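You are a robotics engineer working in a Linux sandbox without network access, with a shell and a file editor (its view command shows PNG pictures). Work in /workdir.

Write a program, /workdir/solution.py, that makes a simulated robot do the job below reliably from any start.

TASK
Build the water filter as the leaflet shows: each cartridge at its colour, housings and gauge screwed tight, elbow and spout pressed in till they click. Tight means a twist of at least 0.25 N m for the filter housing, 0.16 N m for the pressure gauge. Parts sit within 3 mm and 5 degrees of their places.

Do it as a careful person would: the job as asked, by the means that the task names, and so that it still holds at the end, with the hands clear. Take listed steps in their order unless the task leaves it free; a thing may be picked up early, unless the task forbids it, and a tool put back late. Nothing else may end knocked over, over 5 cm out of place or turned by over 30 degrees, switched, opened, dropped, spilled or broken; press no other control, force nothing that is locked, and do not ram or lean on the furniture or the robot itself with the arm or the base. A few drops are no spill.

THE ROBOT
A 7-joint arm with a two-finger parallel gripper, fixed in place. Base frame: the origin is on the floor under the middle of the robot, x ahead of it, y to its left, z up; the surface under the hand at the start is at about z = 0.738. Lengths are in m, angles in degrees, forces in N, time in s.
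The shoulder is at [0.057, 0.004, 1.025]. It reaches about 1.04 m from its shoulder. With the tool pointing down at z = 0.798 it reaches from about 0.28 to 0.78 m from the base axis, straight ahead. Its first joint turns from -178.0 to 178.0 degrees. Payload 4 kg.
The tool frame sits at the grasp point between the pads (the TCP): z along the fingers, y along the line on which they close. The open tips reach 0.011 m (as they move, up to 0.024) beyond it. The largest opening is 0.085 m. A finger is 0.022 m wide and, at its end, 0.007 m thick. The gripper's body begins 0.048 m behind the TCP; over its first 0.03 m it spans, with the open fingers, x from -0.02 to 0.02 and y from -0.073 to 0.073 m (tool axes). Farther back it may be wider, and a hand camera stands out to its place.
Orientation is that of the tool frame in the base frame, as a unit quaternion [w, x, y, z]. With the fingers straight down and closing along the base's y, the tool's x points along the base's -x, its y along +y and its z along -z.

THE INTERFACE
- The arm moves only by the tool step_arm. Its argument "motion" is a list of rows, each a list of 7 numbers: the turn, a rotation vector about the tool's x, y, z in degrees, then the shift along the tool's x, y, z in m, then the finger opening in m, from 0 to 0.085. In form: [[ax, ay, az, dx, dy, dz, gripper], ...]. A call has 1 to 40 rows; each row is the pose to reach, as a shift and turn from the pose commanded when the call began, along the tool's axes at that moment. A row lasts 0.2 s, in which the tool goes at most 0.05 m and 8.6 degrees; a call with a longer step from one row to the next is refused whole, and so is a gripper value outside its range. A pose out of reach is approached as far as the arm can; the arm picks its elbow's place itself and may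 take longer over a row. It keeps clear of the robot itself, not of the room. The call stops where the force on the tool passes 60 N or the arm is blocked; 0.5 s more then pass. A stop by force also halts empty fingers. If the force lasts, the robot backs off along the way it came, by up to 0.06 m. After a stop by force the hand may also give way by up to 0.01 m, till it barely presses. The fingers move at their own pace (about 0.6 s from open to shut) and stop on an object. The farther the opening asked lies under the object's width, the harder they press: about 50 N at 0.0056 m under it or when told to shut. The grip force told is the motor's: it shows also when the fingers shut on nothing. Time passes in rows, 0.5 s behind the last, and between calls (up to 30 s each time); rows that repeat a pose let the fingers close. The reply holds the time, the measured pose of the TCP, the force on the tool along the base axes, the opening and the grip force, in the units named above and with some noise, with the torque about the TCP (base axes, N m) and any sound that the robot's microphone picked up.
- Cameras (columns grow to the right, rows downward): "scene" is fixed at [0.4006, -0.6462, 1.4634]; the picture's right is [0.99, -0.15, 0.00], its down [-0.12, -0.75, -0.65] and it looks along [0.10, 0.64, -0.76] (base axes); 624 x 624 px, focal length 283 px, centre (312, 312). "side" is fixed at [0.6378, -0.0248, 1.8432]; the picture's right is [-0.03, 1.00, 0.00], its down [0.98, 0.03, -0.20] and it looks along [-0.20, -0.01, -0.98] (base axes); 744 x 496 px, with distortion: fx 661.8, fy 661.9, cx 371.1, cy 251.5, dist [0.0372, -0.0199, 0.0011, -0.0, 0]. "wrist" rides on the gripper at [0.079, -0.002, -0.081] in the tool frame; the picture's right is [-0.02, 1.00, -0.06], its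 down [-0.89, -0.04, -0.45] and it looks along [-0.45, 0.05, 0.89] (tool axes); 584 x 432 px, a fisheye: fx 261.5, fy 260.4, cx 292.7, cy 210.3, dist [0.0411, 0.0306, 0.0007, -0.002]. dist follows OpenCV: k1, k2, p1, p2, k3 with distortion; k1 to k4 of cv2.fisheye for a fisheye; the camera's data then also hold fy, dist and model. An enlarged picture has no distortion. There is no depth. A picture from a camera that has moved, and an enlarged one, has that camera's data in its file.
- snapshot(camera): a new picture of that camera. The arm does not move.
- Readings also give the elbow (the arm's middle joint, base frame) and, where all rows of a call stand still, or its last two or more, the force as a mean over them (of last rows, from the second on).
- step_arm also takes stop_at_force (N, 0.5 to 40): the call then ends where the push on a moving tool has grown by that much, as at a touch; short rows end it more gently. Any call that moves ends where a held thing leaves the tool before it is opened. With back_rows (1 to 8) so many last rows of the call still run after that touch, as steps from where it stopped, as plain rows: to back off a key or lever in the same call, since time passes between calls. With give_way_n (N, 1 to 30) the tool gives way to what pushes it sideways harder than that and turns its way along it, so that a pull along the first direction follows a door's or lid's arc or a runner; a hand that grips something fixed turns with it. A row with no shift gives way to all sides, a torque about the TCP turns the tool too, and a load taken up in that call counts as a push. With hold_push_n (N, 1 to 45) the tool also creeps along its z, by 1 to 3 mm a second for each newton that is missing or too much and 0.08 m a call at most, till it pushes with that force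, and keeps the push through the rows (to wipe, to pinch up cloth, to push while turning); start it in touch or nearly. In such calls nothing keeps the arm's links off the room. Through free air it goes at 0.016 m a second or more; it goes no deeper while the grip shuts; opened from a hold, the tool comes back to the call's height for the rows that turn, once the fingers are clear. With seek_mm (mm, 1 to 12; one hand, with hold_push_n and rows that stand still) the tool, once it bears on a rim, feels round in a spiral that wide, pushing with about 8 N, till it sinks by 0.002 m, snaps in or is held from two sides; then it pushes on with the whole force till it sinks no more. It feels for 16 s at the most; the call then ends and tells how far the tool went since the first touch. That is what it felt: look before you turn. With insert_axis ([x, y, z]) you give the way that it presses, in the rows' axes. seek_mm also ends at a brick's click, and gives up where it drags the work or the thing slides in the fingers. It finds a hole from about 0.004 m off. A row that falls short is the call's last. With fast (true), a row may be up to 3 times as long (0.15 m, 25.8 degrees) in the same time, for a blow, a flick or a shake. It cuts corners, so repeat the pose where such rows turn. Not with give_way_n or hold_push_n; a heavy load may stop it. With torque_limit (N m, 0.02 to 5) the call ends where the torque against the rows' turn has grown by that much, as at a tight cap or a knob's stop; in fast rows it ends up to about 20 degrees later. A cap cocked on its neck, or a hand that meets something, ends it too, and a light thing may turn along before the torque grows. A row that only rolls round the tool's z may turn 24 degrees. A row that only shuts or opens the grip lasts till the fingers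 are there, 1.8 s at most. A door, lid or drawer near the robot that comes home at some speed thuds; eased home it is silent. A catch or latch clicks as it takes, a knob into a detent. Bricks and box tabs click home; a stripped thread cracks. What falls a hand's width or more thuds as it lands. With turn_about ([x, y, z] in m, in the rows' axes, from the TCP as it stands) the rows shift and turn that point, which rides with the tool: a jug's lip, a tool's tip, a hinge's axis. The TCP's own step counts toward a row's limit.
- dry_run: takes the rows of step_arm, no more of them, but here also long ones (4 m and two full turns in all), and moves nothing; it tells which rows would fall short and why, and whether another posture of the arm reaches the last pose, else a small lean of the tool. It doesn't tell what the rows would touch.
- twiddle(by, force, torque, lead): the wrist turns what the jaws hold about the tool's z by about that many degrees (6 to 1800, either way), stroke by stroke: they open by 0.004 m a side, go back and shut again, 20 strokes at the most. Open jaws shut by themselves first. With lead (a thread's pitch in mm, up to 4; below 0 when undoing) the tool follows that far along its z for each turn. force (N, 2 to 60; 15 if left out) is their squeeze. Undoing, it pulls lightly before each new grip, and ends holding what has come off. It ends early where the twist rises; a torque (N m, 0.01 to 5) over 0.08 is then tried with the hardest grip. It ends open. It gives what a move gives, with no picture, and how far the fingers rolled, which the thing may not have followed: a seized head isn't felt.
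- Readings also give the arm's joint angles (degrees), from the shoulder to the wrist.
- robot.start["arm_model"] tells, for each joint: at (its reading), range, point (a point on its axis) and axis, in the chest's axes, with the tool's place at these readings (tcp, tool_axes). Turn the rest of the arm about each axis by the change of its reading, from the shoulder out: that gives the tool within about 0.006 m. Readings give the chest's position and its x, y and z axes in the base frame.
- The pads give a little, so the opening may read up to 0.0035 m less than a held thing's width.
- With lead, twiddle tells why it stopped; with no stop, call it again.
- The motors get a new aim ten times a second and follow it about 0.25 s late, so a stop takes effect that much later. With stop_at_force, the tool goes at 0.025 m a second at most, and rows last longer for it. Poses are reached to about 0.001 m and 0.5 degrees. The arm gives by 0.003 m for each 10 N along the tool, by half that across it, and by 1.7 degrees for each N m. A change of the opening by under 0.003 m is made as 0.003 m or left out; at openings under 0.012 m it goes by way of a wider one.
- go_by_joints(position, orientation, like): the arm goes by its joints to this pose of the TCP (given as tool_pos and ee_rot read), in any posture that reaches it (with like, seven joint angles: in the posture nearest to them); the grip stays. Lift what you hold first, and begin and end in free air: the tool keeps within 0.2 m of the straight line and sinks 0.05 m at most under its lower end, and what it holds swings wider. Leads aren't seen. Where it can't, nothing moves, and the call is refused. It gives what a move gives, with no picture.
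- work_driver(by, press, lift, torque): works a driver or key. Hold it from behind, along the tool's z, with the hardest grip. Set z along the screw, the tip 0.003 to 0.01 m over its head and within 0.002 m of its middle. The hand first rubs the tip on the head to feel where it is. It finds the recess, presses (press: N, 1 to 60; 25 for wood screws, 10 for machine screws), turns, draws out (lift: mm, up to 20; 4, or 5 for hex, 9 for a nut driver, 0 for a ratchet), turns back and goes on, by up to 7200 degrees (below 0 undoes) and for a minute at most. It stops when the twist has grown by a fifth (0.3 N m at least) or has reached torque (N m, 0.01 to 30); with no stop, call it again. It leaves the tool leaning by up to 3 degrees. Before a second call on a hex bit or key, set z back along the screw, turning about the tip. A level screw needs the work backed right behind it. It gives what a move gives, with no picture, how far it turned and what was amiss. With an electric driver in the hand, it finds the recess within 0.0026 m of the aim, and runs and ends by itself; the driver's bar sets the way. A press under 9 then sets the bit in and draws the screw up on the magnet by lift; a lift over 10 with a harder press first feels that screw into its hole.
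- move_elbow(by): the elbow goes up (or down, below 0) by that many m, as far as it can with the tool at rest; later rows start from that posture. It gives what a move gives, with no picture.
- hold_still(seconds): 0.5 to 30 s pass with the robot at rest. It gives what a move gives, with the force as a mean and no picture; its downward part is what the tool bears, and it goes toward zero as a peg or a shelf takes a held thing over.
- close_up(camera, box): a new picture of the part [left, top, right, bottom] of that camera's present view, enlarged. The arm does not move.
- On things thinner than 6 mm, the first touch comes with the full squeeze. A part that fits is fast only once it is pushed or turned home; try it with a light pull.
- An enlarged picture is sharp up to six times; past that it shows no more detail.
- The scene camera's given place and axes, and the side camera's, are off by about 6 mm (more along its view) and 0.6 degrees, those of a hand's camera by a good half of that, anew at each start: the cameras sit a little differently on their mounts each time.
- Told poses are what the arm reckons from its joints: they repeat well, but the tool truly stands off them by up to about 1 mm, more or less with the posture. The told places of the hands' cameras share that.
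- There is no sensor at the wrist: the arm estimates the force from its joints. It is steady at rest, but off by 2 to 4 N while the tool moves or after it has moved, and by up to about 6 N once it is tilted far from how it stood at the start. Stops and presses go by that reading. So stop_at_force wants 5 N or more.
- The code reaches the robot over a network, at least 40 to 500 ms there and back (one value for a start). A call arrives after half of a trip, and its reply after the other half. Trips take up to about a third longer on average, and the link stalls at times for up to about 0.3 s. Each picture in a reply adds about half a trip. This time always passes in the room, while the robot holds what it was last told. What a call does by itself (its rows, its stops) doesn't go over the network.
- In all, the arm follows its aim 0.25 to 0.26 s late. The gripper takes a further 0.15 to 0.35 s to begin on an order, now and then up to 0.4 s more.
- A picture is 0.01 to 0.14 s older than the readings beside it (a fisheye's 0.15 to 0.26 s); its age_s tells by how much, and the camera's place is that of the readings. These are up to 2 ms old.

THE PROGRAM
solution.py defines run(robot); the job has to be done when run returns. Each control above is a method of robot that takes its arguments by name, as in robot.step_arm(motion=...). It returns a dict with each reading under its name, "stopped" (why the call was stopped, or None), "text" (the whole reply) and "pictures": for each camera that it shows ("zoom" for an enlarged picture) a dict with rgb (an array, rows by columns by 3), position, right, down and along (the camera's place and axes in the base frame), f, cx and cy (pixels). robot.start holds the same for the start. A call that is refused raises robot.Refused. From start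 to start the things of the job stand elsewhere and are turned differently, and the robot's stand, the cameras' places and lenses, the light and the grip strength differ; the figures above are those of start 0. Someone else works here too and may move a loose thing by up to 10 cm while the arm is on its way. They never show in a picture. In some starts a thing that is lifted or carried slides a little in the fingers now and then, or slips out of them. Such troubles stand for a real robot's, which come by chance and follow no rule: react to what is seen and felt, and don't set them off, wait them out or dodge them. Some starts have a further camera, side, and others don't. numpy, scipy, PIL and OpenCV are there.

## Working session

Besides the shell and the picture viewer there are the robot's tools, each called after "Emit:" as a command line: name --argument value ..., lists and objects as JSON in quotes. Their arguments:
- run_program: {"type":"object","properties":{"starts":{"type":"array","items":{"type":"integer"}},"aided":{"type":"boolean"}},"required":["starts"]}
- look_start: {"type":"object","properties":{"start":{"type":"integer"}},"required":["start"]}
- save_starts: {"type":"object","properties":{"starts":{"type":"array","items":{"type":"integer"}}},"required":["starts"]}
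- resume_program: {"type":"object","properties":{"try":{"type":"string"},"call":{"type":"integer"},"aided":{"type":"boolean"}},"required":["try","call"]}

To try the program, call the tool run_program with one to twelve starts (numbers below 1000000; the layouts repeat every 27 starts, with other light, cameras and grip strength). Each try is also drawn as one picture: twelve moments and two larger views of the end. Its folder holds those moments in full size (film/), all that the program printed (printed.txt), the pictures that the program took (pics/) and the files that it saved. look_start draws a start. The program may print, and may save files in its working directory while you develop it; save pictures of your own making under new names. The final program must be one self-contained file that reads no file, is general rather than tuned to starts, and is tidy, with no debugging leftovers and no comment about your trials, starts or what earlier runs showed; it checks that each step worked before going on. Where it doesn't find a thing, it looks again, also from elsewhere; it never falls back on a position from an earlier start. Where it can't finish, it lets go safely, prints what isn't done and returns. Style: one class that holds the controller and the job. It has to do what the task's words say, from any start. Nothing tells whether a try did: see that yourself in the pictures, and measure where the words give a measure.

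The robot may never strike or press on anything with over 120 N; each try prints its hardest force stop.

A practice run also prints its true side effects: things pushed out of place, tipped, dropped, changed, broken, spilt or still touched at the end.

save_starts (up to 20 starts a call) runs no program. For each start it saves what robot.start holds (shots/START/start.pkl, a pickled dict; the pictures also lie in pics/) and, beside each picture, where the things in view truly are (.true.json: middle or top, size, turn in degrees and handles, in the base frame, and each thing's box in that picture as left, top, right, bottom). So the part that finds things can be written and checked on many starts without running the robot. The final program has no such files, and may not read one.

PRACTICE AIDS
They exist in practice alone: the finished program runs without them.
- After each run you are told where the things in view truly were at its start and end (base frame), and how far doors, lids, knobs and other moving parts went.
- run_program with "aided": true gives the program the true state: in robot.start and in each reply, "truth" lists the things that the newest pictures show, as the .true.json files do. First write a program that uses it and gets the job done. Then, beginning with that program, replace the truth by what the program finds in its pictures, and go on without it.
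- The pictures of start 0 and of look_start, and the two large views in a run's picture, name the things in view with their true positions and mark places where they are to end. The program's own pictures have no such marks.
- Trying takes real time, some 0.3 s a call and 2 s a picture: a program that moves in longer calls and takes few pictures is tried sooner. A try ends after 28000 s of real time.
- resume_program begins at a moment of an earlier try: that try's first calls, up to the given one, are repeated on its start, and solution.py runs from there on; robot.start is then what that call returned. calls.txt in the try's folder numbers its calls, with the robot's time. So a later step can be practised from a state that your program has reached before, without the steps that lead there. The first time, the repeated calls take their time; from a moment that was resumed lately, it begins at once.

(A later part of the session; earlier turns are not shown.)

View /tmp/a.png

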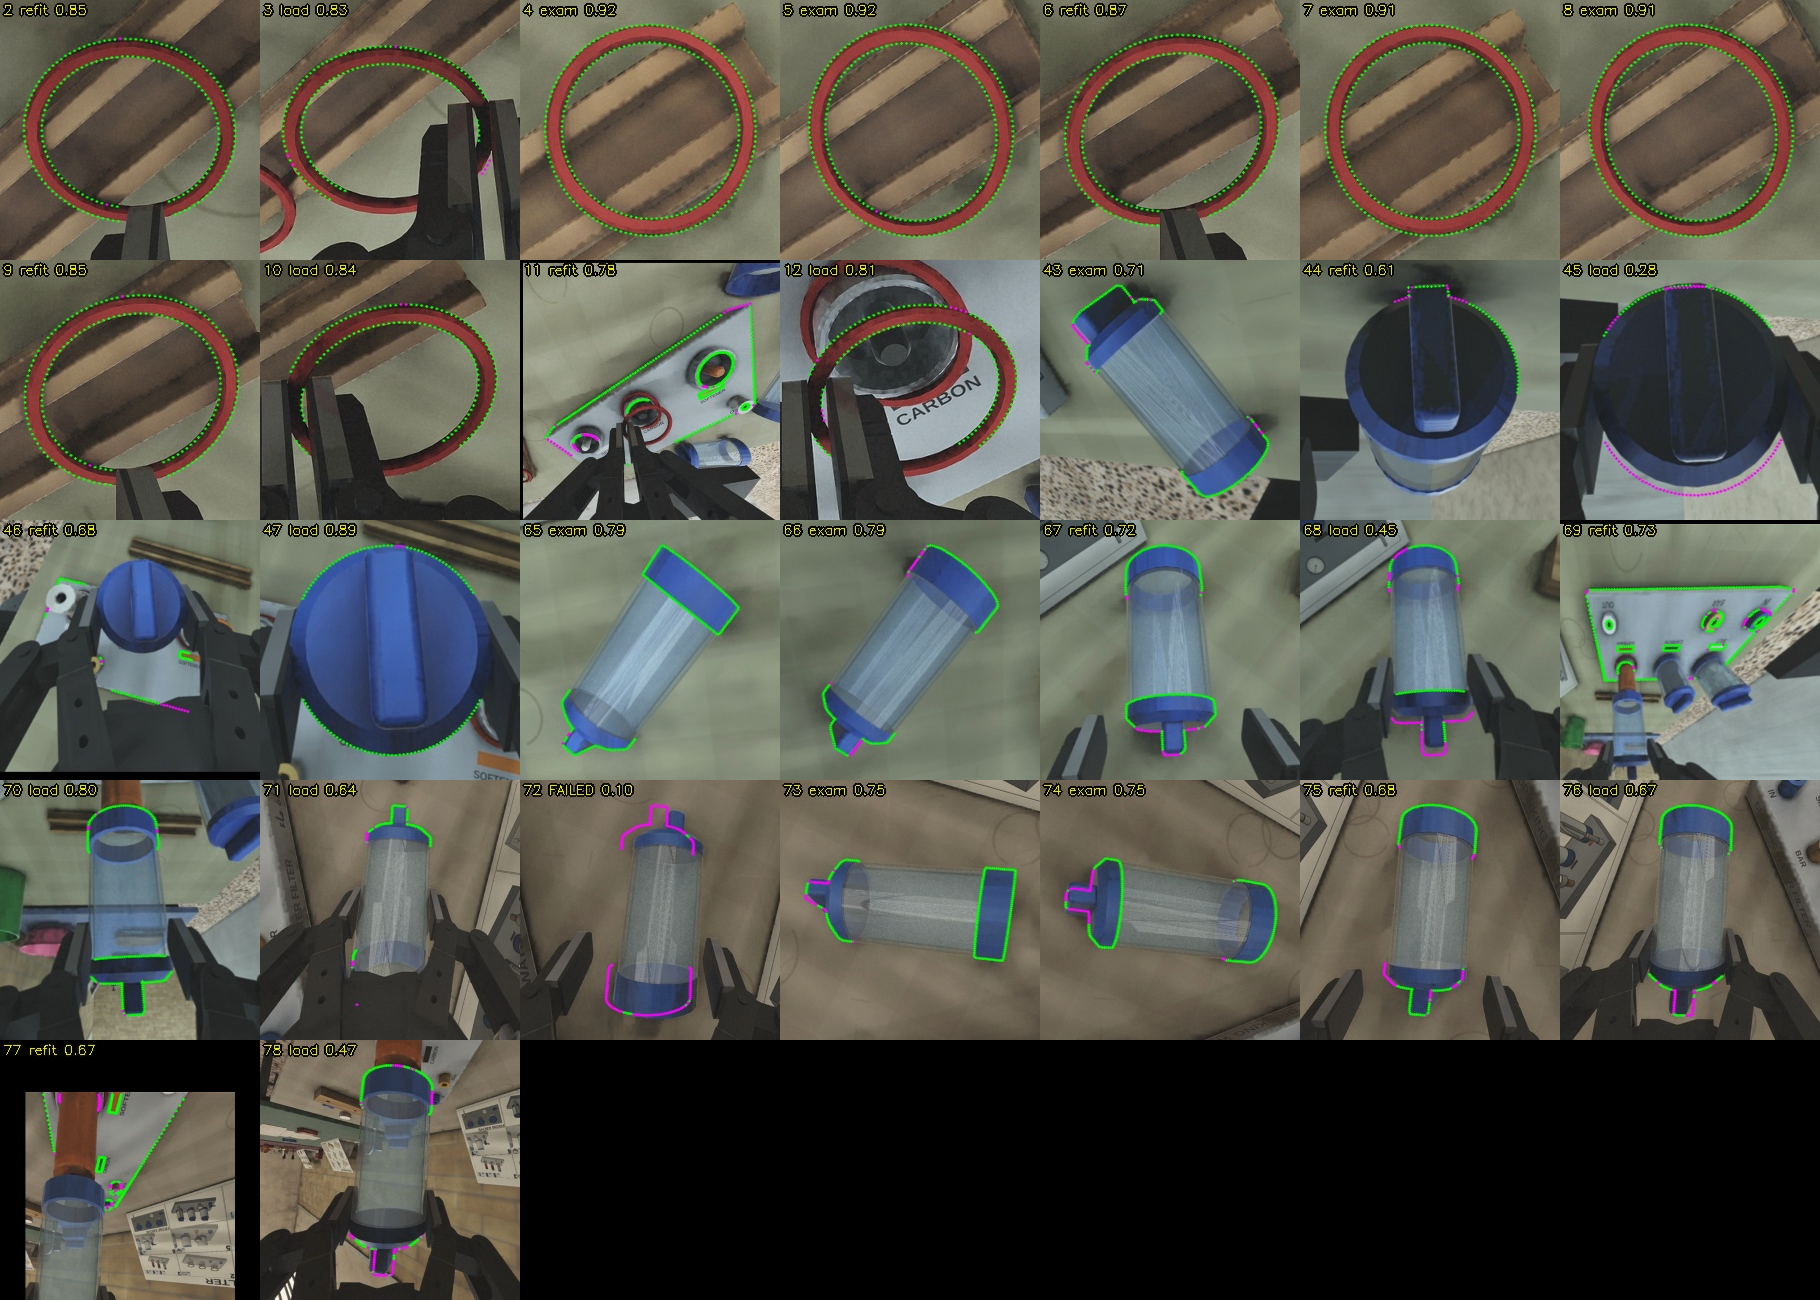

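```bash
cd /workdir && wc -l src/*.py && cat mk ev lg
```

```text
  198 src/a_shapes.py
  298 src/b_vision.py
  163 src/c_plan.py
  739 src/d_job.py
 1398 total
#!/bin/bash
# ./mk            -> final ; ./mk dev 'MAXSET=2;STOP="cartridge";SKIP=()'
cd /workdir; cat src/[a-d]_*.py > solution.py
if [ "$1" = dev ]; then cat dev/tail.py >> solution.py; echo "MAXSET=99;STOP=None;SKIP=()" >> solution.py; echo "$2" >> solution.py; fi
python -c "import ast;ast.parse(open('solution.py').read())"
#!/bin/bash
# ev STARTS : only the notable events
for s in "$@"; do echo "#### $s"; ./lg $s | grep -v ' plan \|== next\| stock \|calibrate\|CONFIRM.*True\| twist ' | awk '/#[0-9]+ (refit|load|exam)/{split($0,a,"sc "); if (a[2]+0>=0.55) next} {print}' | sed 's/  */ /g; s/build mount_next mount_next//' | cut -c1-220; done
#!/bin/bash
# lg START [all|from to]
case $1 in *_*) d=/workdir/runs/$1;; *) d=$(dirname $(ls /workdir/runs/*_start$1/log.txt | tail -1));; esac
if [ -z "$2" ]; then grep -v '     \.' $d/log.txt | cut -c1-330; else awk -v a=$2 -v b=$3 '$1+0>=a && $1+0<=b' $d/log.txt | sed 's/  */ /g; s/stop_at_force/saf/' | cut -c1-230; fi
```

```bash
cd /workdir && cat src/a_shapes.py
```

```text
"""Assembles the three-stage water filter.

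Every thing is modelled as a few convex solids. The same solids serve as outlines to find it in the
pictures of the wrist camera and as obstacles when grips and paths are chosen.
"""
from functools import lru_cache
from itertools import islice, product
from types import SimpleNamespace as Record

import cv2
import numpy as np
from scipy.spatial.transform import Rotation

MM = 0.001
X, Y, Z = np.eye(3)
SHOULDER = np.array([0.06, 0, 1.025])


# ---------------------------------------------------------------------------------------------- poses

def turn(axis, degrees):
    """The 4 x 4 pose that turns about an axis through the origin."""
    pose = np.eye(4)
    pose[:3, :3] = cv2.Rodrigues(np.asarray(axis, float) * np.radians(degrees))[0]
    return pose


def shift(vector):
    pose = np.eye(4)
    pose[:3, 3] = vector
    return pose


def inverse(pose):
    return np.linalg.inv(pose)


def apply(pose, points):
    return np.asarray(points) @ pose[:3, :3].T + pose[:3, 3]


def norm(vectors):
    return np.linalg.norm(vectors, axis=-1)


def unit(vectors):
    return vectors / (norm(vectors)[..., None] + 1e-12)


def angle(a, b):
    return np.degrees(np.arccos(np.clip(unit(a) @ unit(b), -1, 1)))


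def heading(vector):
    return np.degrees(np.arctan2(vector[1], vector[0]))


def wrap(degrees):
    return (degrees + 180) % 360 - 180


def rotation_vector(pose):
    return Rotation.from_matrix(pose[:3, :3]).as_rotvec(degrees=True)


def changed(record, **fields):
    return Record(**{**vars(record), **fields})


# ---------------------------------------------------------------------------------------------- shapes

# Every solid is bounded by planes with these normals; the last is that of the leaflet's page.
FACES = np.array([(turn(Z, a) @ turn(Y, e))[:3, 0] for a in range(0, 360, 15) for e in (-45, 0, 45)]
                 + [Z, -Z, -turn(X, -30)[:3, 1]])
CIRCLE = np.array([turn(Z, a)[:3, 0] for a in np.arange(0, 360, 7.5)])


def lathe(*profile, at=(0, 0)):
    """Corner points of a round solid from its (radius, height) pairs."""
    return np.vstack([radius * CIRCLE + (*at, height) for radius, height in profile])


def box(xs, ys, zs):
    return np.array(list(product(xs, ys, zs)), float)


def rod(start, end, radius, across):
    """Corner points of a cylinder that juts 1 mm past both ends; `across` is any direction square to it."""
    along = unit(np.subtract(end, start))
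    rim = radius * CIRCLE[::3, :2] @ [across, np.cross(along, across)]
    return np.vstack([rim + start - along, rim + end + along])


# Nominal sizes in mm. The whole kit is larger or smaller by one factor, which is measured on the base.
BOSSES = [(-100, 35), (0, 35), (100, 35)]
LABELS = [(x, -3, 34.2) for x, _ in BOSSES]
PORTS = {"elbow": (-128, -45.2), "gauge": (-50, -45.2), "spout": (128, -45.2)}
PLATE_TOP, PORT_TOP, BLOCK_TOP, REST_TOP = 34, 51, 26, 16
BLOCK_HOLES = [(0, -85), (0, 0), (0, 85)]
NECK = [(0, 0, 57), (0, 0, 129.5), (0, -4.8, 142.6), (0, -17, 151), (0, -29, 153), (0, -45.4, 151.8),
        (0, -54.5, 143.6), (0, -56, 130), (0, -56, 118.5)]

# Each solid has a material; a solid without one is an obstacle whose outline isn't looked for.
SHAPES = {
    "base": [("plate", box((-159.5, 159.5), (-74.8, 74.8), (5.5, 32.2)))]
    + [(None, lathe((24.1, PLATE_TOP), (24.1, 49), (22.4, PORT_TOP), at=at)) for at in BOSSES]
    + [(None, lathe((5.5, PORT_TOP), (4.3, 59.5), at=at)) for at in BOSSES]
    + [("hole", lathe((20.2, PORT_TOP), at=at)) for at in BOSSES]
    + [("label", box((x - 17, x + 17), (y - 4.5, y + 4.5), (z,))) for x, y, z in LABELS]
    + [(material, lathe((11.1, 35.5), (11.1, 51.5), at=at))
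       for material, at in zip(("blue", "brass", None), PORTS.values())]
    + [("hole", lathe((radius, PORT_TOP), at=at)) for radius, at in zip((5.4, 5.1, 4.8), PORTS.values())],
    "ring": [("red", lathe((27.5, 0), (28.9, 1), (28.9, 3), (27.5, 4))), ("not red", lathe((24.4, 2)))],
    "cartridge": [("core", lathe((17.3, 0), (18.9, 1.3), (18.9, 98.7), (17.3, 100))),
                  ("hole", lathe((6.5, 0.7))), ("hole", lathe((6.5, 99.3)))],
    "housing": [("collar", lathe((28.3, 0), (28.3, 18))), (None, lathe((26.8, 18), (26.8, 102))),
                ("blue", lathe((26.8, 102), (26.8, 109.2), (20.8, 115))),
                ("blue", np.vstack([box((-19.5, 19.5), (-5.6, 5.6), (114, 128)), box((-17.5, 17.5), (-4.6, 4.6), [130])]))],
    "gauge": [("steel", lathe((18, 22.2), (20.3, 24.2), (20.3, 37.2), (18.3, 39.2))), ("dial", lathe((18.3, 39.5))),
              ("hole", lathe((2, 39.6))), ("back", lathe((18, 22.2))),
              ("brass", lathe((3.6, 0), (4.4, 1), (4.4, 14))), ("brass", lathe((8.2, 12.5), (8.2, 22.2)))],
    "elbow": [("blue", lathe((8.75, 15.5), (8.75, 41.8), (6, 44.6))), ("blue", lathe((4.5, 0), (4.5, 17))),
              ("barb", rod((-6, 0, 34.5), (-31, 0, 34.5), 4.3, Y))],
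    "spout": [("steel", lathe((9, 17), (9, 57), (6, 59))), ("steel", lathe((4.4, 0), (4.4, 19)))]
    + [("steel", rod(a, b, 4.45, X)) for a, b in zip(NECK, NECK[1:])],
    "block": [("wood", box((-30, 30), (-115, 115), (0, BLOCK_TOP)))]
    + [("hole", lathe((5.7, BLOCK_TOP), at=at)) for at in BLOCK_HOLES],
    "rest": [(None, box((-135, 135), (-21, 21), (0, REST_TOP)))],
    "leaflet": [("paper", np.array([(x, y, z) for x in (-210, 210) for y, z in ((-96, 0), (57, 265))], float)),
                (None, np.array([(x, y, z) for x in (-210, 210) for y, z in ((-96, 0), (57, 265), (96, 0))], float))],
}

PARTS = {"ring": 3, "cartridge": 3, "housing": 3, "gauge": 1, "elbow": 1, "spout": 1}
ROUND = ("ring", "cartridge", "housing", "gauge")

# How a material's edge shows: the picture's channel and the sign of the step inward (0 for either).
BLUES = ("blue", "collar", "barb")
EDGES = {**dict.fromkeys(BLUES, ("navy", 1)), "brass": ("blue", -1), "red": ("red", 1), "not red": ("red", -1),
         "hole": ("light", -1), "dial": ("light", 1)}
EDGES_FROM_ABOVE = {**EDGES, **dict.fromkeys(BLUES, ("blue", 1)), "steel": ("light", 1), "back": ("light", 1)}
ANY_EDGE = ("rgb", 0)


def make_shape(solids, scale):
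    corners = [points * MM * scale for _, points in solids]
    cloud = np.vstack(corners)
    middle = (cloud.min(0) + cloud.max(0)) / 2
    skin = [np.linspace(*np.split(points[::4 if len(points) > 12 else 1], 2), 6).reshape(-1, 3) for points in corners]
    return Record(materials=[material for material, _ in solids], corners=corners, cloud=cloud, skin=np.vstack(skin),
                  planes=np.array([(points @ FACES.T).max(0) for points in corners]),
                  middle=middle, half=cloud.max(0) - middle, radius=norm(cloud - middle).max())


@lru_cache(maxsize=None)
def shape_of(kind, scale):
    return make_shape(SHAPES[kind], scale)


def make_thing(kind, pose, scale):
    scale = 1.0 if kind in ("leaflet", "rest") else scale
    tilt = {"ring": 3, "spout": 3, "gauge": 2, "elbow": 1.5, "housing": 0.7}.get(kind, 0.3)
    return Record(kind=kind, pose=pose, scale=scale, shape=shape_of(kind, scale), score=0.0, hint=0.6,
                  slack=(5, 5, 1.5, tilt, tilt, 10))


def middle_of(thing):
    return apply(thing.pose, thing.shape.middle)


def distance_to(thing, points):
    """How far each point lies outside the thing; below zero inside it."""
    heights = apply(inverse(thing.pose), points) @ FACES.T
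    return np.min([(heights - planes).max(-1) for planes in thing.shape.planes], axis=0)


def pierce(shape, points, eye, margin):
    """For the lines from points to an eye, how far along each one leaves each solid; -inf where it misses."""
    slope = (unit(eye - points) @ FACES.T + 1e-9).astype(np.float32)[:, None]
    reach = (shape.planes + margin - (points @ FACES.T)[:, None]).astype(np.float32) / slope
    enters = np.where(slope < 0, reach, -np.inf).max(-1)
    leaves = np.where(slope > 0, reach, np.inf).min(-1)
    return np.where(enters < leaves, leaves, -np.inf)


def tip_reach(gap):
    """How far the finger tips stand beyond the TCP at an opening."""
    return np.sqrt(0.05715 ** 2 - (gap / 2 - 0.00585) ** 2) - 0.0335


def finger_solids(gap):
    """Corner points, in the tool frame, of the parts of the gripper that the wrist camera sees."""
    half, tip = gap / 2 / MM, tip_reach(gap) / MM
    joint = box((-13.5, 13.5), (half + 1, half + 31), (tip - 57, tip - 38))
    finger = [box((-11, 11), (half, half + 7.5), (tip - 38, tip)),
              np.vstack([box((-8, 8), (half + 7, half + 13), (tip - 38, tip - 22)), joint]),
              np.vstack([joint, box((-19.5, 19.5), (5, 72), (-95, -72))])]
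    palm = box((-38, 38), (-42, 42), (-110, -70))
    return [points * (1, side, 1) * MM for points in finger for side in (1, -1)] + [palm * MM]
```

```bash
cd /workdir && cat src/b_vision.py
```

```text
# ---------------------------------------------------------------------------------------------- seeing

def project(view, points):
    local = (np.asarray(points) - view.pose[:3, 3]) @ view.pose[:3, :3]
    if view.fisheye is None:
        plane = local[..., :2] / np.maximum(local[..., 2:], 0.005)
    else:
        off_axis = np.arctan2(norm(local[..., :2]), local[..., 2]).clip(0, 1.6)[..., None]
        plane = unit(local[..., :2]) * off_axis * np.polyval([*view.fisheye[::-1], 1], off_axis ** 2)
    return plane * view.focal + view.centre


def make_view(picture, tool, gap, mount):
    """A picture of the wrist camera with its corrected pose and a mask of what the gripper leaves free."""
    told = shift(picture["position"])
    told[:3, :3] = np.transpose([picture["right"], picture["down"], picture["along"]])
    rgb = cv2.GaussianBlur(picture["rgb"].astype(np.float32) / 255, (0, 0), 0.8)
    total = rgb.sum(2) + 0.12
    blue = 2 * (rgb[..., 2] - rgb[..., 0]) / total
    view = Record(pose=told @ mount, focal=np.array([picture["f"], picture.get("fy", picture["f"])]),
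                  centre=np.array([picture["cx"], picture["cy"]]) - 0.5,
                  fisheye=picture["dist"] if picture.get("model") == "fisheye" else None,
                  channels={"rgb": rgb, "light": rgb.mean(2), "blue": blue, "navy": blue - 0.2 * np.log(total),
                            "red": 2 * (rgb[..., 0] + rgb[..., 2] - 2 * rgb[..., 1]) / total})
    rows, columns = np.indices(total.shape)
    free = np.ones(total.shape, np.float32)
    if view.fisheye is not None:
        free[np.hypot(columns - view.centre[0], rows - view.centre[1]) > 1.15 * view.focal[0]] = 0
    for corners in finger_solids(gap):
        cv2.fillConvexPoly(free, cv2.convexHull(project(view, apply(tool, corners)).astype(np.int32)), 0)
    view.free = cv2.erode(free, np.ones((9, 9)), borderValue=0)
    return view


def sample(image, pixels, method=cv2.INTER_LINEAR):
    """The image's values at an array of pixel positions."""
    grid = pixels.astype(np.float32)
    return cv2.remap(image, grid, None, method) if grid.ndim == 3 else cv2.remap(image, grid[None], None, method)[0]


def pixel_size(view, point):
    return norm(point - view.pose[:3, 3]) / view.focal[0]


def walk_outline(corners, flat, spacing):
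    """Evenly spaced points on a solid's outline in a projection `flat`, and the outward normals there."""
    first = cv2.convexHull(flat.astype(np.float32), returnPoints=False)[:, 0]
    second = np.roll(first, -1)
    sides = flat[second] - flat[first]
    marks = np.r_[0, np.cumsum(norm(sides) + 1e-9)]
    count = int(np.clip(marks[-1] / spacing, 6, 200))
    steps = (np.arange(count) + 0.5) * marks[-1] / count
    side = np.searchsorted(marks, steps) - 1
    share = ((steps - marks[side]) / np.diff(marks)[side])[:, None]
    return corners[first[side]] * (1 - share) + corners[second[side]] * share, unit(sides[side, ::-1] * (1, -1))


def outline(thing, flatten, eye, spacing):
    """Points of the thing (own frame) where its outline shows from an eye, their normals and materials."""
    shape, eye = thing.shape, apply(inverse(thing.pose), eye)
    pieces = [(*walk_outline(corners, flatten(apply(thing.pose, corners)), spacing), index)
              for index, corners in enumerate(shape.corners)
              if shape.materials[index] and (np.ptp(corners[:, 2]) or abs(unit(eye - corners[0])[2]) > 0.3)]
    points, normals = (np.vstack([piece[k] for piece in pieces]) for k in (0, 1))
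    owner = np.concatenate([np.full(len(piece[0]), piece[2]) for piece in pieces])[:, None]
    materials = np.array(shape.materials, str)
    leaves = pierce(shape, points, eye, -0.5 * MM)
    tones = np.where(np.isin(materials, BLUES), "blue", materials)
    hides = (leaves > MM) | (np.isfinite(leaves) & (tones[owner] == tones))
    shown = ~(hides & (owner != np.arange(len(materials)))).any(1) | (thing.kind == "ring")
    return points[shown], normals[shown], materials[owner[shown, 0]]


def is_hidden(points, eye, things, blue=False):
    """Which points lie behind one of the things, or are blue and lie before a blue piece of one."""
    hidden = np.zeros(len(points), bool)
    for thing in things:
        if (norm(np.cross(middle_of(thing) - points, unit(eye - points))) < thing.shape.radius).any():
            back = inverse(thing.pose)
            leaves = pierce(thing.shape, apply(back, points), apply(back, eye), 0.5 * MM)
            hidden |= (leaves > 3 * MM).any(1) | blue & np.isfinite(leaves[:, np.isin(thing.shape.materials, BLUES)]).any(1)
    return hidden


def match_edges(view, thing, reach, others):
    """Looks for the picture's edges within `reach` (m) of the thing's outline."""
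    eye, size = view.pose[:3, 3], pixel_size(view, middle_of(thing))
    points, normals, materials = outline(thing, lambda world: project(view, world), eye, max(3, 1.5 * MM / size))
    world = apply(thing.pose, points)
    pixels = project(view, world)
    shown = (sample(view.free, pixels) > 0.99) & ~is_hidden(world, eye, others, np.isin(materials, BLUES))
    if shown.sum() < 6:
        return None
    points, normals, materials, pixels = points[shown], normals[shown], materials[shown], pixels[shown]
    span = min(max(reach / size, 2), 60)
    offsets = np.arange(-np.ceil(span) - 1, np.ceil(span) + 1.1, 0.5)
    steps = np.zeros((len(points), len(offsets) - 2))
    for material in set(materials):
        channel, sign = EDGES.get(material, ANY_EDGE)
        mine = materials == material
        lines = pixels[mine, None] + offsets[:, None] * normals[mine, None]
        profile = sample(view.channels[channel], lines, cv2.INTER_CUBIC)
        fall = profile[:, :-2] - profile[:, 2:]
        steps[mine] = (sign * fall if sign else norm(fall)) * sample(view.free, lines)[:, 1:-1]
    before, here, after, offsets = steps[:, :-2], steps[:, 1:-1], steps[:, 2:], offsets[2:-2]
    peaks = np.where((here >= before) & (here >= after), here, 0).clip(0)
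    best = (np.arange(len(points)), np.argmax(np.sqrt(peaks) * np.exp(-0.5 * (offsets / span) ** 2), 1))
    bend = np.minimum(before[best] - 2 * here[best] + after[best], -1e-6)
    found = offsets[best[1]] + 0.25 * np.clip((before[best] - after[best]) / bend, -2, 2)
    return Record(view=view, points=points, normals=normals, materials=materials, size=size, span=span, offset=found,
                  target=(pixels * normals).sum(1) + found, strength=peaks[best] ** 2 / (peaks[best] ** 2 + 0.015 ** 2))


def agreement(view_matches):
    """From 0 to 1: how much of the outline lies on clear edges, with every material given its say."""
    if not view_matches:
        return 0.0
    hits = np.concatenate([m.strength * np.exp(-0.5 * (m.offset / max(0.6, 0.5 * MM / m.size)) ** 2)
                           for m in view_matches])
    materials = np.concatenate([m.materials for m in view_matches])
    groups = [hits[materials == material] for material in set(materials)]
    weights = [np.sqrt(len(group)) for group in groups]
    return float(np.average([group.mean() for group in groups], weights=weights) * len(hits) / (len(hits) + 5))


def fit(views, thing, slack, reaches, others=(), pivot=None, calibrate=False):
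    """Moves the thing until its outline lies on the edges in all views.

    `slack` is how far it may be off (mm, degrees) along and about the axes of the pose `pivot`, or else the room's
    axes through its middle. `reaches` is how far edges are looked for in each round (mm).
    With `calibrate`, its scale and the camera's seat on the hand are fitted too.
    """
    sigma = np.r_[np.multiply(slack[:3], MM), slack[3:], calibrate * np.array([0.04, 4 * MM, 4 * MM, 9 * MM, .4, .4, .4])]
    basis = np.diag(sigma)[sigma > 0]
    pivot = shift(middle_of(thing)) if pivot is None else pivot
    in_pivot = inverse(pivot) @ thing.pose

    def unpack(state):
        values = state @ basis
        return (pivot @ shift(values[:3]) @ turn(values[3:6], 1) @ in_pivot, thing.scale * (1 + values[6]),
                shift(values[7:10]) @ turn(values[10:], 1))

    def match(state, reach):
        pose, scale, mount = unpack(state)
        moved = make_thing(thing.kind, pose, scale) if calibrate else changed(thing, pose=pose)
        pairs = [(view, match_edges(changed(view, pose=view.pose @ mount), moved, reach * MM, others)) for view in views]
        return changed(moved, mount=mount), [changed(m, view=view, points=m.points / scale) for view, m in pairs if m]

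    def misfit(state, matches):
        pose, scale, mount = unpack(state)
        return np.concatenate([(project(changed(m.view, pose=m.view.pose @ mount), apply(pose, m.points * scale))
                                * m.normals).sum(1) - m.target for m in matches])

    state, eye = np.zeros(len(basis)), np.eye(len(basis))
    for reach in reaches:
        matches = match(state, reach)[1]
        if not matches:
            break
        trust = np.concatenate([m.strength / max(1.0, 0.6 * MM / m.size) ** 2 * min(1, 30 / len(m.points)) for m in matches])
        spans = np.concatenate([np.full(len(m.points), m.span) for m in matches])
        errors = misfit(state, matches)
        slopes = np.array([misfit(state + 0.001 * step, matches) - errors for step in eye]).T / 0.001
        change = np.zeros(len(basis))
        for width in (1, 1, 0.6, 0.6, 0.4, 0.4, 0.4, 0.4):
            weights = trust / (1 + ((errors + slopes @ change) / (width * spans)) ** 2) ** 2
            change = -np.linalg.solve(slopes.T @ (slopes * weights[:, None]) + eye, slopes.T @ (weights * errors) + state)
        state = state + change
    fitted, matches = match(state, 1.5)
    return changed(fitted, score=agreement(matches), matches=matches)


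def make_map(views, low, high, cell):
    """A piece of the table, seen from above; its layers of edges are made when they are asked for."""
    return Record(views=views, low=np.array(low[:2]), cell=cell, layers={},
                  size=(np.ceil(np.subtract(high, low)[:2] / cell / 4) * 4).astype(int))


def edge_layer(chart, height, channel):
    """The edges on which the views agree at one height, as complex numbers that hold their directions."""
    if (height, channel) not in chart.layers:
        xs, ys = np.meshgrid(*[low + (np.arange(0, size, 4) + 1.5) * chart.cell for low, size in zip(chart.low, chart.size)])
        points = np.dstack([xs, ys, np.full_like(xs, height)])
        edges, weights = 0, 0.02
        for view in chart.views:
            pixels = cv2.resize(project(view, points).astype(np.float32), None, fx=4, fy=4)
            steep = cv2.resize(unit(view.pose[:3, 3] - points)[..., 2].astype(np.float32), None, fx=4, fy=4)
            weight = cv2.erode(sample(view.free, pixels), np.ones((3, 3))) * steep ** 6
            blur = 0.35 * chart.cell / pixel_size(view, points.mean((0, 1)))
            flat = sample(cv2.GaussianBlur(view.channels[channel], (0, 0), blur), pixels)
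            slope = (cv2.Sobel(flat, -1, 1, 0) + 1j * cv2.Sobel(flat, -1, 0, 1)) / 8
            if channel == "rgb":
                slope = (slope ** 2).sum(2)
                edges = edges + weight * slope / (abs(slope) + 0.04 ** 2)
            else:
                edges = edges - weight * slope / np.hypot(abs(slope), 0.05)
            weights = weights + weight
        chart.layers[height, channel] = (edges / weights).astype(np.complex64)
    return chart.layers[height, channel]


def propose(chart, thing, count, others=()):
    """Slides and turns the thing's outline from above over the map; gives it at the places that match best."""
    middle = middle_of(thing) * (1, 1, 0)
    thing = changed(thing, pose=shift(-middle) @ thing.pose)
    spacing = max(2, thing.shape.radius / chart.cell / 10)
    points, normals, materials = outline(thing, lambda world: world[:, :2] / (50 - world[:, 2:]) * 50 / chart.cell,
                                         50 * Z, spacing)
    points = apply(thing.pose, points)
    spots, normals = points[:, :2] @ (1, 1j) / chart.cell, normals @ (1, 1j)
    border = int(abs(spots).max()) + 2
    keys = [(round(z / chart.cell / 2) * chart.cell * 2, EDGES_FROM_ABOVE.get(material, ANY_EDGE)[0])
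            for z, material in zip(points[:, 2], materials)]
    layers = {key: np.pad(edge_layer(chart, *key), border) for key in set(keys)}
    layers = {key: (layer.real.copy(), layer.imag.copy()) for key, layer in layers.items()}
    signs = np.array([EDGES_FROM_ABOVE.get(material, ANY_EDGE)[1] for material in materials])
    shares = np.array([np.sum(materials == material) ** -0.5 for material in materials])
    width, height = chart.size
    best, best_yaw = np.zeros((2, height, width), np.float32)
    is_round = thing.kind in ROUND and abs(thing.pose[2, 2]) > 0.99
    for yaw in np.linspace(0, 360, 1 if is_round else int(2.5 * border), endpoint=False):
        spin = np.exp(1j * np.radians(yaw))
        wanted = np.where(signs, signs * normals * spin, (normals * spin) ** 2) * shares / shares.sum()
        total = np.zeros((height, width), np.float32)
        for key, spot, direction in zip(keys, np.round(spots * spin) + border * (1 + 1j), wanted):
            window = np.s_[int(spot.imag):int(spot.imag) + height, int(spot.real):int(spot.real) + width]
            cv2.scaleAdd(layers[key][0][window], direction.real, total, total)
            cv2.scaleAdd(layers[key][1][window], direction.imag, total, total)
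        best_yaw[total > best] = yaw
        best = np.maximum(best, total)
    rows, columns = np.nonzero((best == cv2.dilate(best, np.ones((5, 5)))) & (best > 0.1))
    peaks = (changed(thing, hint=float(score), pose=shift([*(chart.low + chart.cell * np.array([column, row])), 0])
                     @ turn(Z, best_yaw[row, column]) @ thing.pose)
             for score, row, column in sorted(zip(best[rows, columns], rows, columns), reverse=True))
    return list(islice((peak for peak in peaks if is_possible(peak, others)), count))


def is_possible(thing, others):
    """Whether the thing is within the work area and not inside another one."""
    offset = (middle_of(thing) - SHOULDER)[:2]
    if thing.kind == "leaflet" and angle(thing.pose[:2, 1], offset) > 70:
        return False
    cores = apply(thing.pose, [corners.mean(0) for corners in thing.shape.corners] + [thing.shape.middle])
    return 0.2 < norm(offset) < 1.05 and not any(
        np.mean(distance_to(other, cores) < 0) > 0.3 or distance_to(thing, middle_of(other)) < 0
        for other in others if other.kind != "ring" or thing.kind == "ring")


def best_views(views, thing, count=4):
    """The views that show the thing most fully and from nearest above."""
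    def merit(view):
        free = sample(view.free, project(view, apply(thing.pose, thing.shape.cloud[::5]))).mean()
        return free ** 2 / pixel_size(view, middle_of(thing))
    return sorted(views, key=merit, reverse=True)[:count]


def resting(kind, attitude, floor, scale):
    """The thing as it lies in an attitude on a level surface."""
    lowest = apply(attitude, make_thing(kind, attitude, scale).shape.cloud)[:, 2].min()
    return make_thing(kind, shift((floor - lowest) * Z) @ attitude, scale)


def attitudes(kind):
    """The ways in which a thing can lie on a level surface."""
    upright, lying, inverted = np.eye(4), turn(Y, 90), turn(Y, 180)
    return {"cartridge": [upright, lying], "housing": [upright, lying @ turn(Z, 45)],
            "gauge": [upright, lying, turn(Y, 56), inverted],
            "elbow": [turn(X, 90 * side) @ turn(Z, 9 * side) for side in (1, -1)],
            "spout": [turn(Y, 92.5 * side) for side in (1, -1)]}.get(kind, [upright])


def settle(views, guesses, others):
    """Fits each guess in the views that show it best; gives the distinct results, the most credible first."""
    fitted = []
    for guess in guesses:
        spins = (0, 45, 90, 135) if guess.kind == "housing" else (0,)
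        chosen = best_views(views, guess)
        fitted += [fit(chosen, changed(guess, pose=guess.pose @ turn(Z, spin)), guess.slack, (7, 5, 3, 2, 1.5), others)
                   for spin in spins]
    distinct = []
    for thing in sorted(fitted, key=lambda thing: -thing.score * np.sqrt(thing.hint)):
        if is_possible(thing, distinct):
            distinct.append(thing)
    return distinct


def colour_at(views, points):
    """How warm and how light the pictures are at these points, measured against each picture as a whole."""
    def in_view(view):
        pixels = project(view, points)
        blue, light = (np.median(sample(view.channels[channel], pixels)) for channel in ("blue", "light"))
        return 2 * blue, np.log((light + 0.02) / np.median(view.channels["light"][view.free > 0]))
    return np.median([in_view(view) for view in views], axis=0)


def colour_of(views, part):
    return colour_at(views, apply(part.pose, 0.7 * part.shape.skin + 0.3 * part.shape.middle))
```

```bash
cd /workdir && cat src/c_plan.py
```

```text
# ---------------------------------------------------------------------------------------------- reaching

UPPER_ARM, FOREARM, WRIST_TO_TCP = 0.4208, 0.3144, 0.3097
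JOINT_LIMITS = np.array([(-170, 170), (-10, 120), (-65, 65), (14, 140), (-166, 166), (-112, 112), (-166, 166)])
HAND_DOWN = turn(Y, 180)
ROOMY = 0.03


def pinch(leans, contact, past, width, bearings=None, across=Y):
    """A kind of grip, in the part's frame and in mm.

    The fingers close `across` the part at the point `contact`, where it has that `width`, and their tips reach `past`
    it. The hand may lean about the closing line, and stand at the `bearings` round the part's axis (None for any).
    """
    frame = turn(np.cross(Y, across), 90)
    return [Record(frame=frame @ turn(Y, lean), contact=np.array(contact), past=past, width=width, bearings=bearings,
                   cost=angle(across, Y) / 60) for lean in leans]


GRIPS = {
    "ring": pinch([0], (0, 25.5, 2), 1.2, 7),
    "cartridge": pinch(range(0, 91, 15), 85 * Z, 9, 37) + pinch((105, 120, 135), 50 * Z, 9, 37),
    "housing": pinch([0], 105 * Z, 12, 53.6) + pinch((20, 35, 45, 60, 75, 90), 92 * Z, 10, 53.6)
    + pinch((105, 120, 135), 55 * Z, 10, 53.6),
    "gauge": pinch((0, 180), 31 * Z, 5, 40) + pinch(range(15, 91, 15), 31 * Z, 7, 40)
    + pinch([120], 24 * Z, 6.5, 40) + pinch((135, 150), 21.5 * Z, 10.5, 40),
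    "elbow": pinch(range(-30, 31, 15), (4, 0, 33), 8, 17.5, range(-22, 23, 11))
    + pinch([45], 11 * Z, 0, 17.5) + pinch([60], 14.5 * Z, 2.5, 17.5) + pinch((75, 90), 16.5 * Z, 5, 17.5)
    + pinch(range(60, 136, 15), 22 * Z, 4, 17.5)
    + [grip for x in (-5, 0, 6) for grip in pinch((-9, 9, 171, 189), (x, 0, 22.3), 6, 44.6, [0], across=Z)]
    + [grip for z in (29, 34.5, 40) for grip in pinch((-90, 90), (-11.5, 0, z), 6, 40.7, [0], across=X)],
    "spout": pinch((0, 25), 124 * Z, 10, 9, (-90, 90)) + pinch([50], 95 * Z, 8, 9)
    + pinch([45], 38 * Z, 0, 18) + pinch([60], 40 * Z, 3, 18) + pinch((90, 120), 42 * Z, 5, 18),
}


def tool_pose(joints):
    a, b, c, d, e, f, g = joints
    return (shift(SHOULDER) @ turn(Z, a) @ turn(Y, b) @ turn(Z, -c) @ shift(UPPER_ARM * Z) @ turn(Y, d) @ turn(Z, -e)
            @ shift(FOREARM * Z) @ turn(Y, f) @ turn(Z, 180 - g) @ shift(WRIST_TO_TCP * Z))


def postures(tool):
    """Joint angles, with the elbow up or nearly so, that put the tool at a pose."""
    wrist = apply(tool, -WRIST_TO_TCP * Z) - SHOULDER
    span, along = norm(wrist), unit(wrist)
    if not 0.2 < span < UPPER_ARM + FOREARM:
        return []
    foot = (span ** 2 + UPPER_ARM ** 2 - FOREARM ** 2) / (2 * span)
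    rise = np.sqrt(UPPER_ARM ** 2 - foot ** 2) * unit(Z - along * along[2])
    found = []
    for swivel in (0, -25, 25):
        elbow = foot * along + apply(turn(along, swivel), rise)
        a, b, d = heading(elbow), angle(elbow, Z), angle(elbow, wrist - elbow)
        upper = turn(Z, a) @ turn(Y, b)
        c = heading(upper[:3, :3].T @ (wrist - elbow))
        hand = (upper @ turn(Z, c) @ turn(Y, d))[:3, :3].T @ tool[:3, :3]
        found += [(a, b, -c, d, -heading(side * hand[:, 2]), side * angle(hand[:, 2], Z), heading(side * hand[2]))
                  for side in (1, -1)]
    return [joints for joints in np.array(found) if np.all((JOINT_LIMITS[:, 0] < joints) & (joints < JOINT_LIMITS[:, 1]))]


def strain(joints):
    """How awkward a posture is: elbow swung aside, wrist twisted, joints near their limits."""
    margins = abs(JOINT_LIMITS - joints[:, None]).min(1)
    return abs(joints) @ (0, 0, 0.015, 0, 0.003, 0, 0.002) + np.exp(-margins / 8).sum()


def follow(joints, poses):
    """The postures that carry on from one through nearby poses, as far as there are any."""
    chain = [joints]
    for pose in poses:
        nearest = min(postures(pose), key=lambda other: norm(other - chain[-1]), default=None)
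        if nearest is None or abs(nearest - chain[-1]).max() > 45:
            break
        chain.append(nearest)
    return chain[1:]


def easiest_posture(poses):
    """The posture at the first pose from which the others are reached most easily, and its strain."""
    chains = [[joints, *follow(joints, poses[1:])] for joints in postures(poses[0])]
    return min(((chain[0], max(map(strain, chain))) for chain in chains if len(chain) == len(poses)),
               key=lambda option: option[1], default=(None, np.inf))


def raised(joints, height):
    """A posture like this one with the tool higher up; where the arm is too short for that, the shoulder lifts it."""
    if height <= 0:
        return joints
    straight_up = follow(joints, [shift(part * Z) @ tool_pose(joints) for part in (height / 2, height)])
    return straight_up[1] if len(straight_up) == 2 else raised(joints, height - 0.04) - (0, 3, 0, 0, 0, 0, 0)


def hops(start, end):
    """Cuts a move by the joints into pieces in which the tool neither dips nor swings wide."""
    track = np.array([tool_pose(joints)[:3, 3] for joints in np.linspace(start, end, 9)])
    dip = track[[0, -1], 2].min() - track[:, 2].min()
    if dip < 0.02 and norm(track - np.linspace(track[0], track[-1], 9)).max() < 0.13:
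        return [end]
    return hops(start, (start + end) / 2) + hops((start + end) / 2, end)


def pad_points(gap):
    """Points on both finger pads, in the tool frame."""
    ys = [side * (gap / 2 / MM + depth) for side in (1, -1) for depth in (0, 7.5)]
    return box((-11, -5.5, 0, 5.5, 11), ys, tip_reach(gap) / MM - np.arange(0, 38, 6)) * MM


def hand_spheres(gap, camera):
    """The hand, its camera and the wrist as rows of x, y, z and radius in the tool frame."""
    half, tip = gap / 2 / MM, tip_reach(gap) / MM
    joint = (half + 26, tip - 50)
    links = [(8, np.linspace((half + 6, tip - 34), joint, 3)), (8, np.linspace(joint, (61, -75), 5)),
             (8, np.linspace((62, -85), (35, -90), 3)), (14, np.linspace((half + 8, tip - 46), (13, -80), 4))]
    fingers = [(front * x, side * y, z, 8) for x, line in links for y, z in line for front in (1, -1) for side in (1, -1)]
    body = [(0, 15, -78, 24), (0, -15, -78, 24), (0, 0, -112, 44), (0, 0, -140, 46), (0, 0, -310, 60),
            *[(0, 0, z, 52) for z in range(-175, -300, -30)], *[(68, y, -147, 24) for y in (-30, 0, 30)],
            (55, 0, -110, 22), (*camera / MM, 30)]
    return np.vstack([np.pad(pad_points(gap), ((0, 0), (0, 1))), np.array(fingers + body) * MM])


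def clearances(spheres, poses, obstacles, table):
    """The least distance of the spheres, at each pose (columns), from the table and each obstacle (rows)."""
    points = np.array([apply(pose, spheres[:, :3]) for pose in poses])
    radii = np.broadcast_to(spheres[:, 3], points.shape[:2])
    rows = [(points[..., 2] - radii - table).min(1)]
    for thing in obstacles:
        room = (abs(apply(inverse(thing.pose), points) - thing.shape.middle) - thing.shape.half).max(-1) - radii
        near = room < ROOMY
        if near.any():
            room[near] = distance_to(thing, points[near]) - radii[near]
        rows.append(room.min(1))
    return np.minimum(rows, ROOMY)


def crowding(spheres, poses, obstacles, table):
    """A cost that grows as the spheres come near things and is infinite where they touch."""
    room = clearances(spheres, poses, obstacles, table).min(1)
    return np.inf if room.min() < 0.3 * MM else 2 * np.exp(-room[1:] / 0.005).sum()


def grips_on(part, table):
    """All ways to take the part, each with the tool's pose in the part's frame."""
    upward = heading(part.pose[2, :3])
    for (index, style), roll in product(enumerate(GRIPS[part.kind]), (0, 180)):
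        width = style.width * MM * part.scale
        for bearing in style.bearings or upward + np.arange(0, 360, 15):
            local = (turn(Z, bearing) @ shift(style.contact * MM * part.scale) @ style.frame @ HAND_DOWN @ turn(Z, roll)
                     @ shift((style.past * MM - tip_reach(width)) * Z))
            tool = part.pose @ local
            if tool[2, 2] < -0.2 and abs(tool[2, 1]) < 0.2 + 0.3 * (part.kind == "ring"):
                too_deep = max(0, table + 0.8 * MM - apply(tool, pad_points(width))[:, 2].min()) / -tool[2, 2]
                if too_deep < 4 * MM:
                    yield Record(local=local @ shift(-too_deep * Z), width=width, family=(index, roll),
                                 cost=style.cost + too_deep / 0.005)


def slant(tool):
    """A cost for the tool's lean from straight down."""
    return (angle(tool[:3, 2], -Z) / 60) ** 2
```

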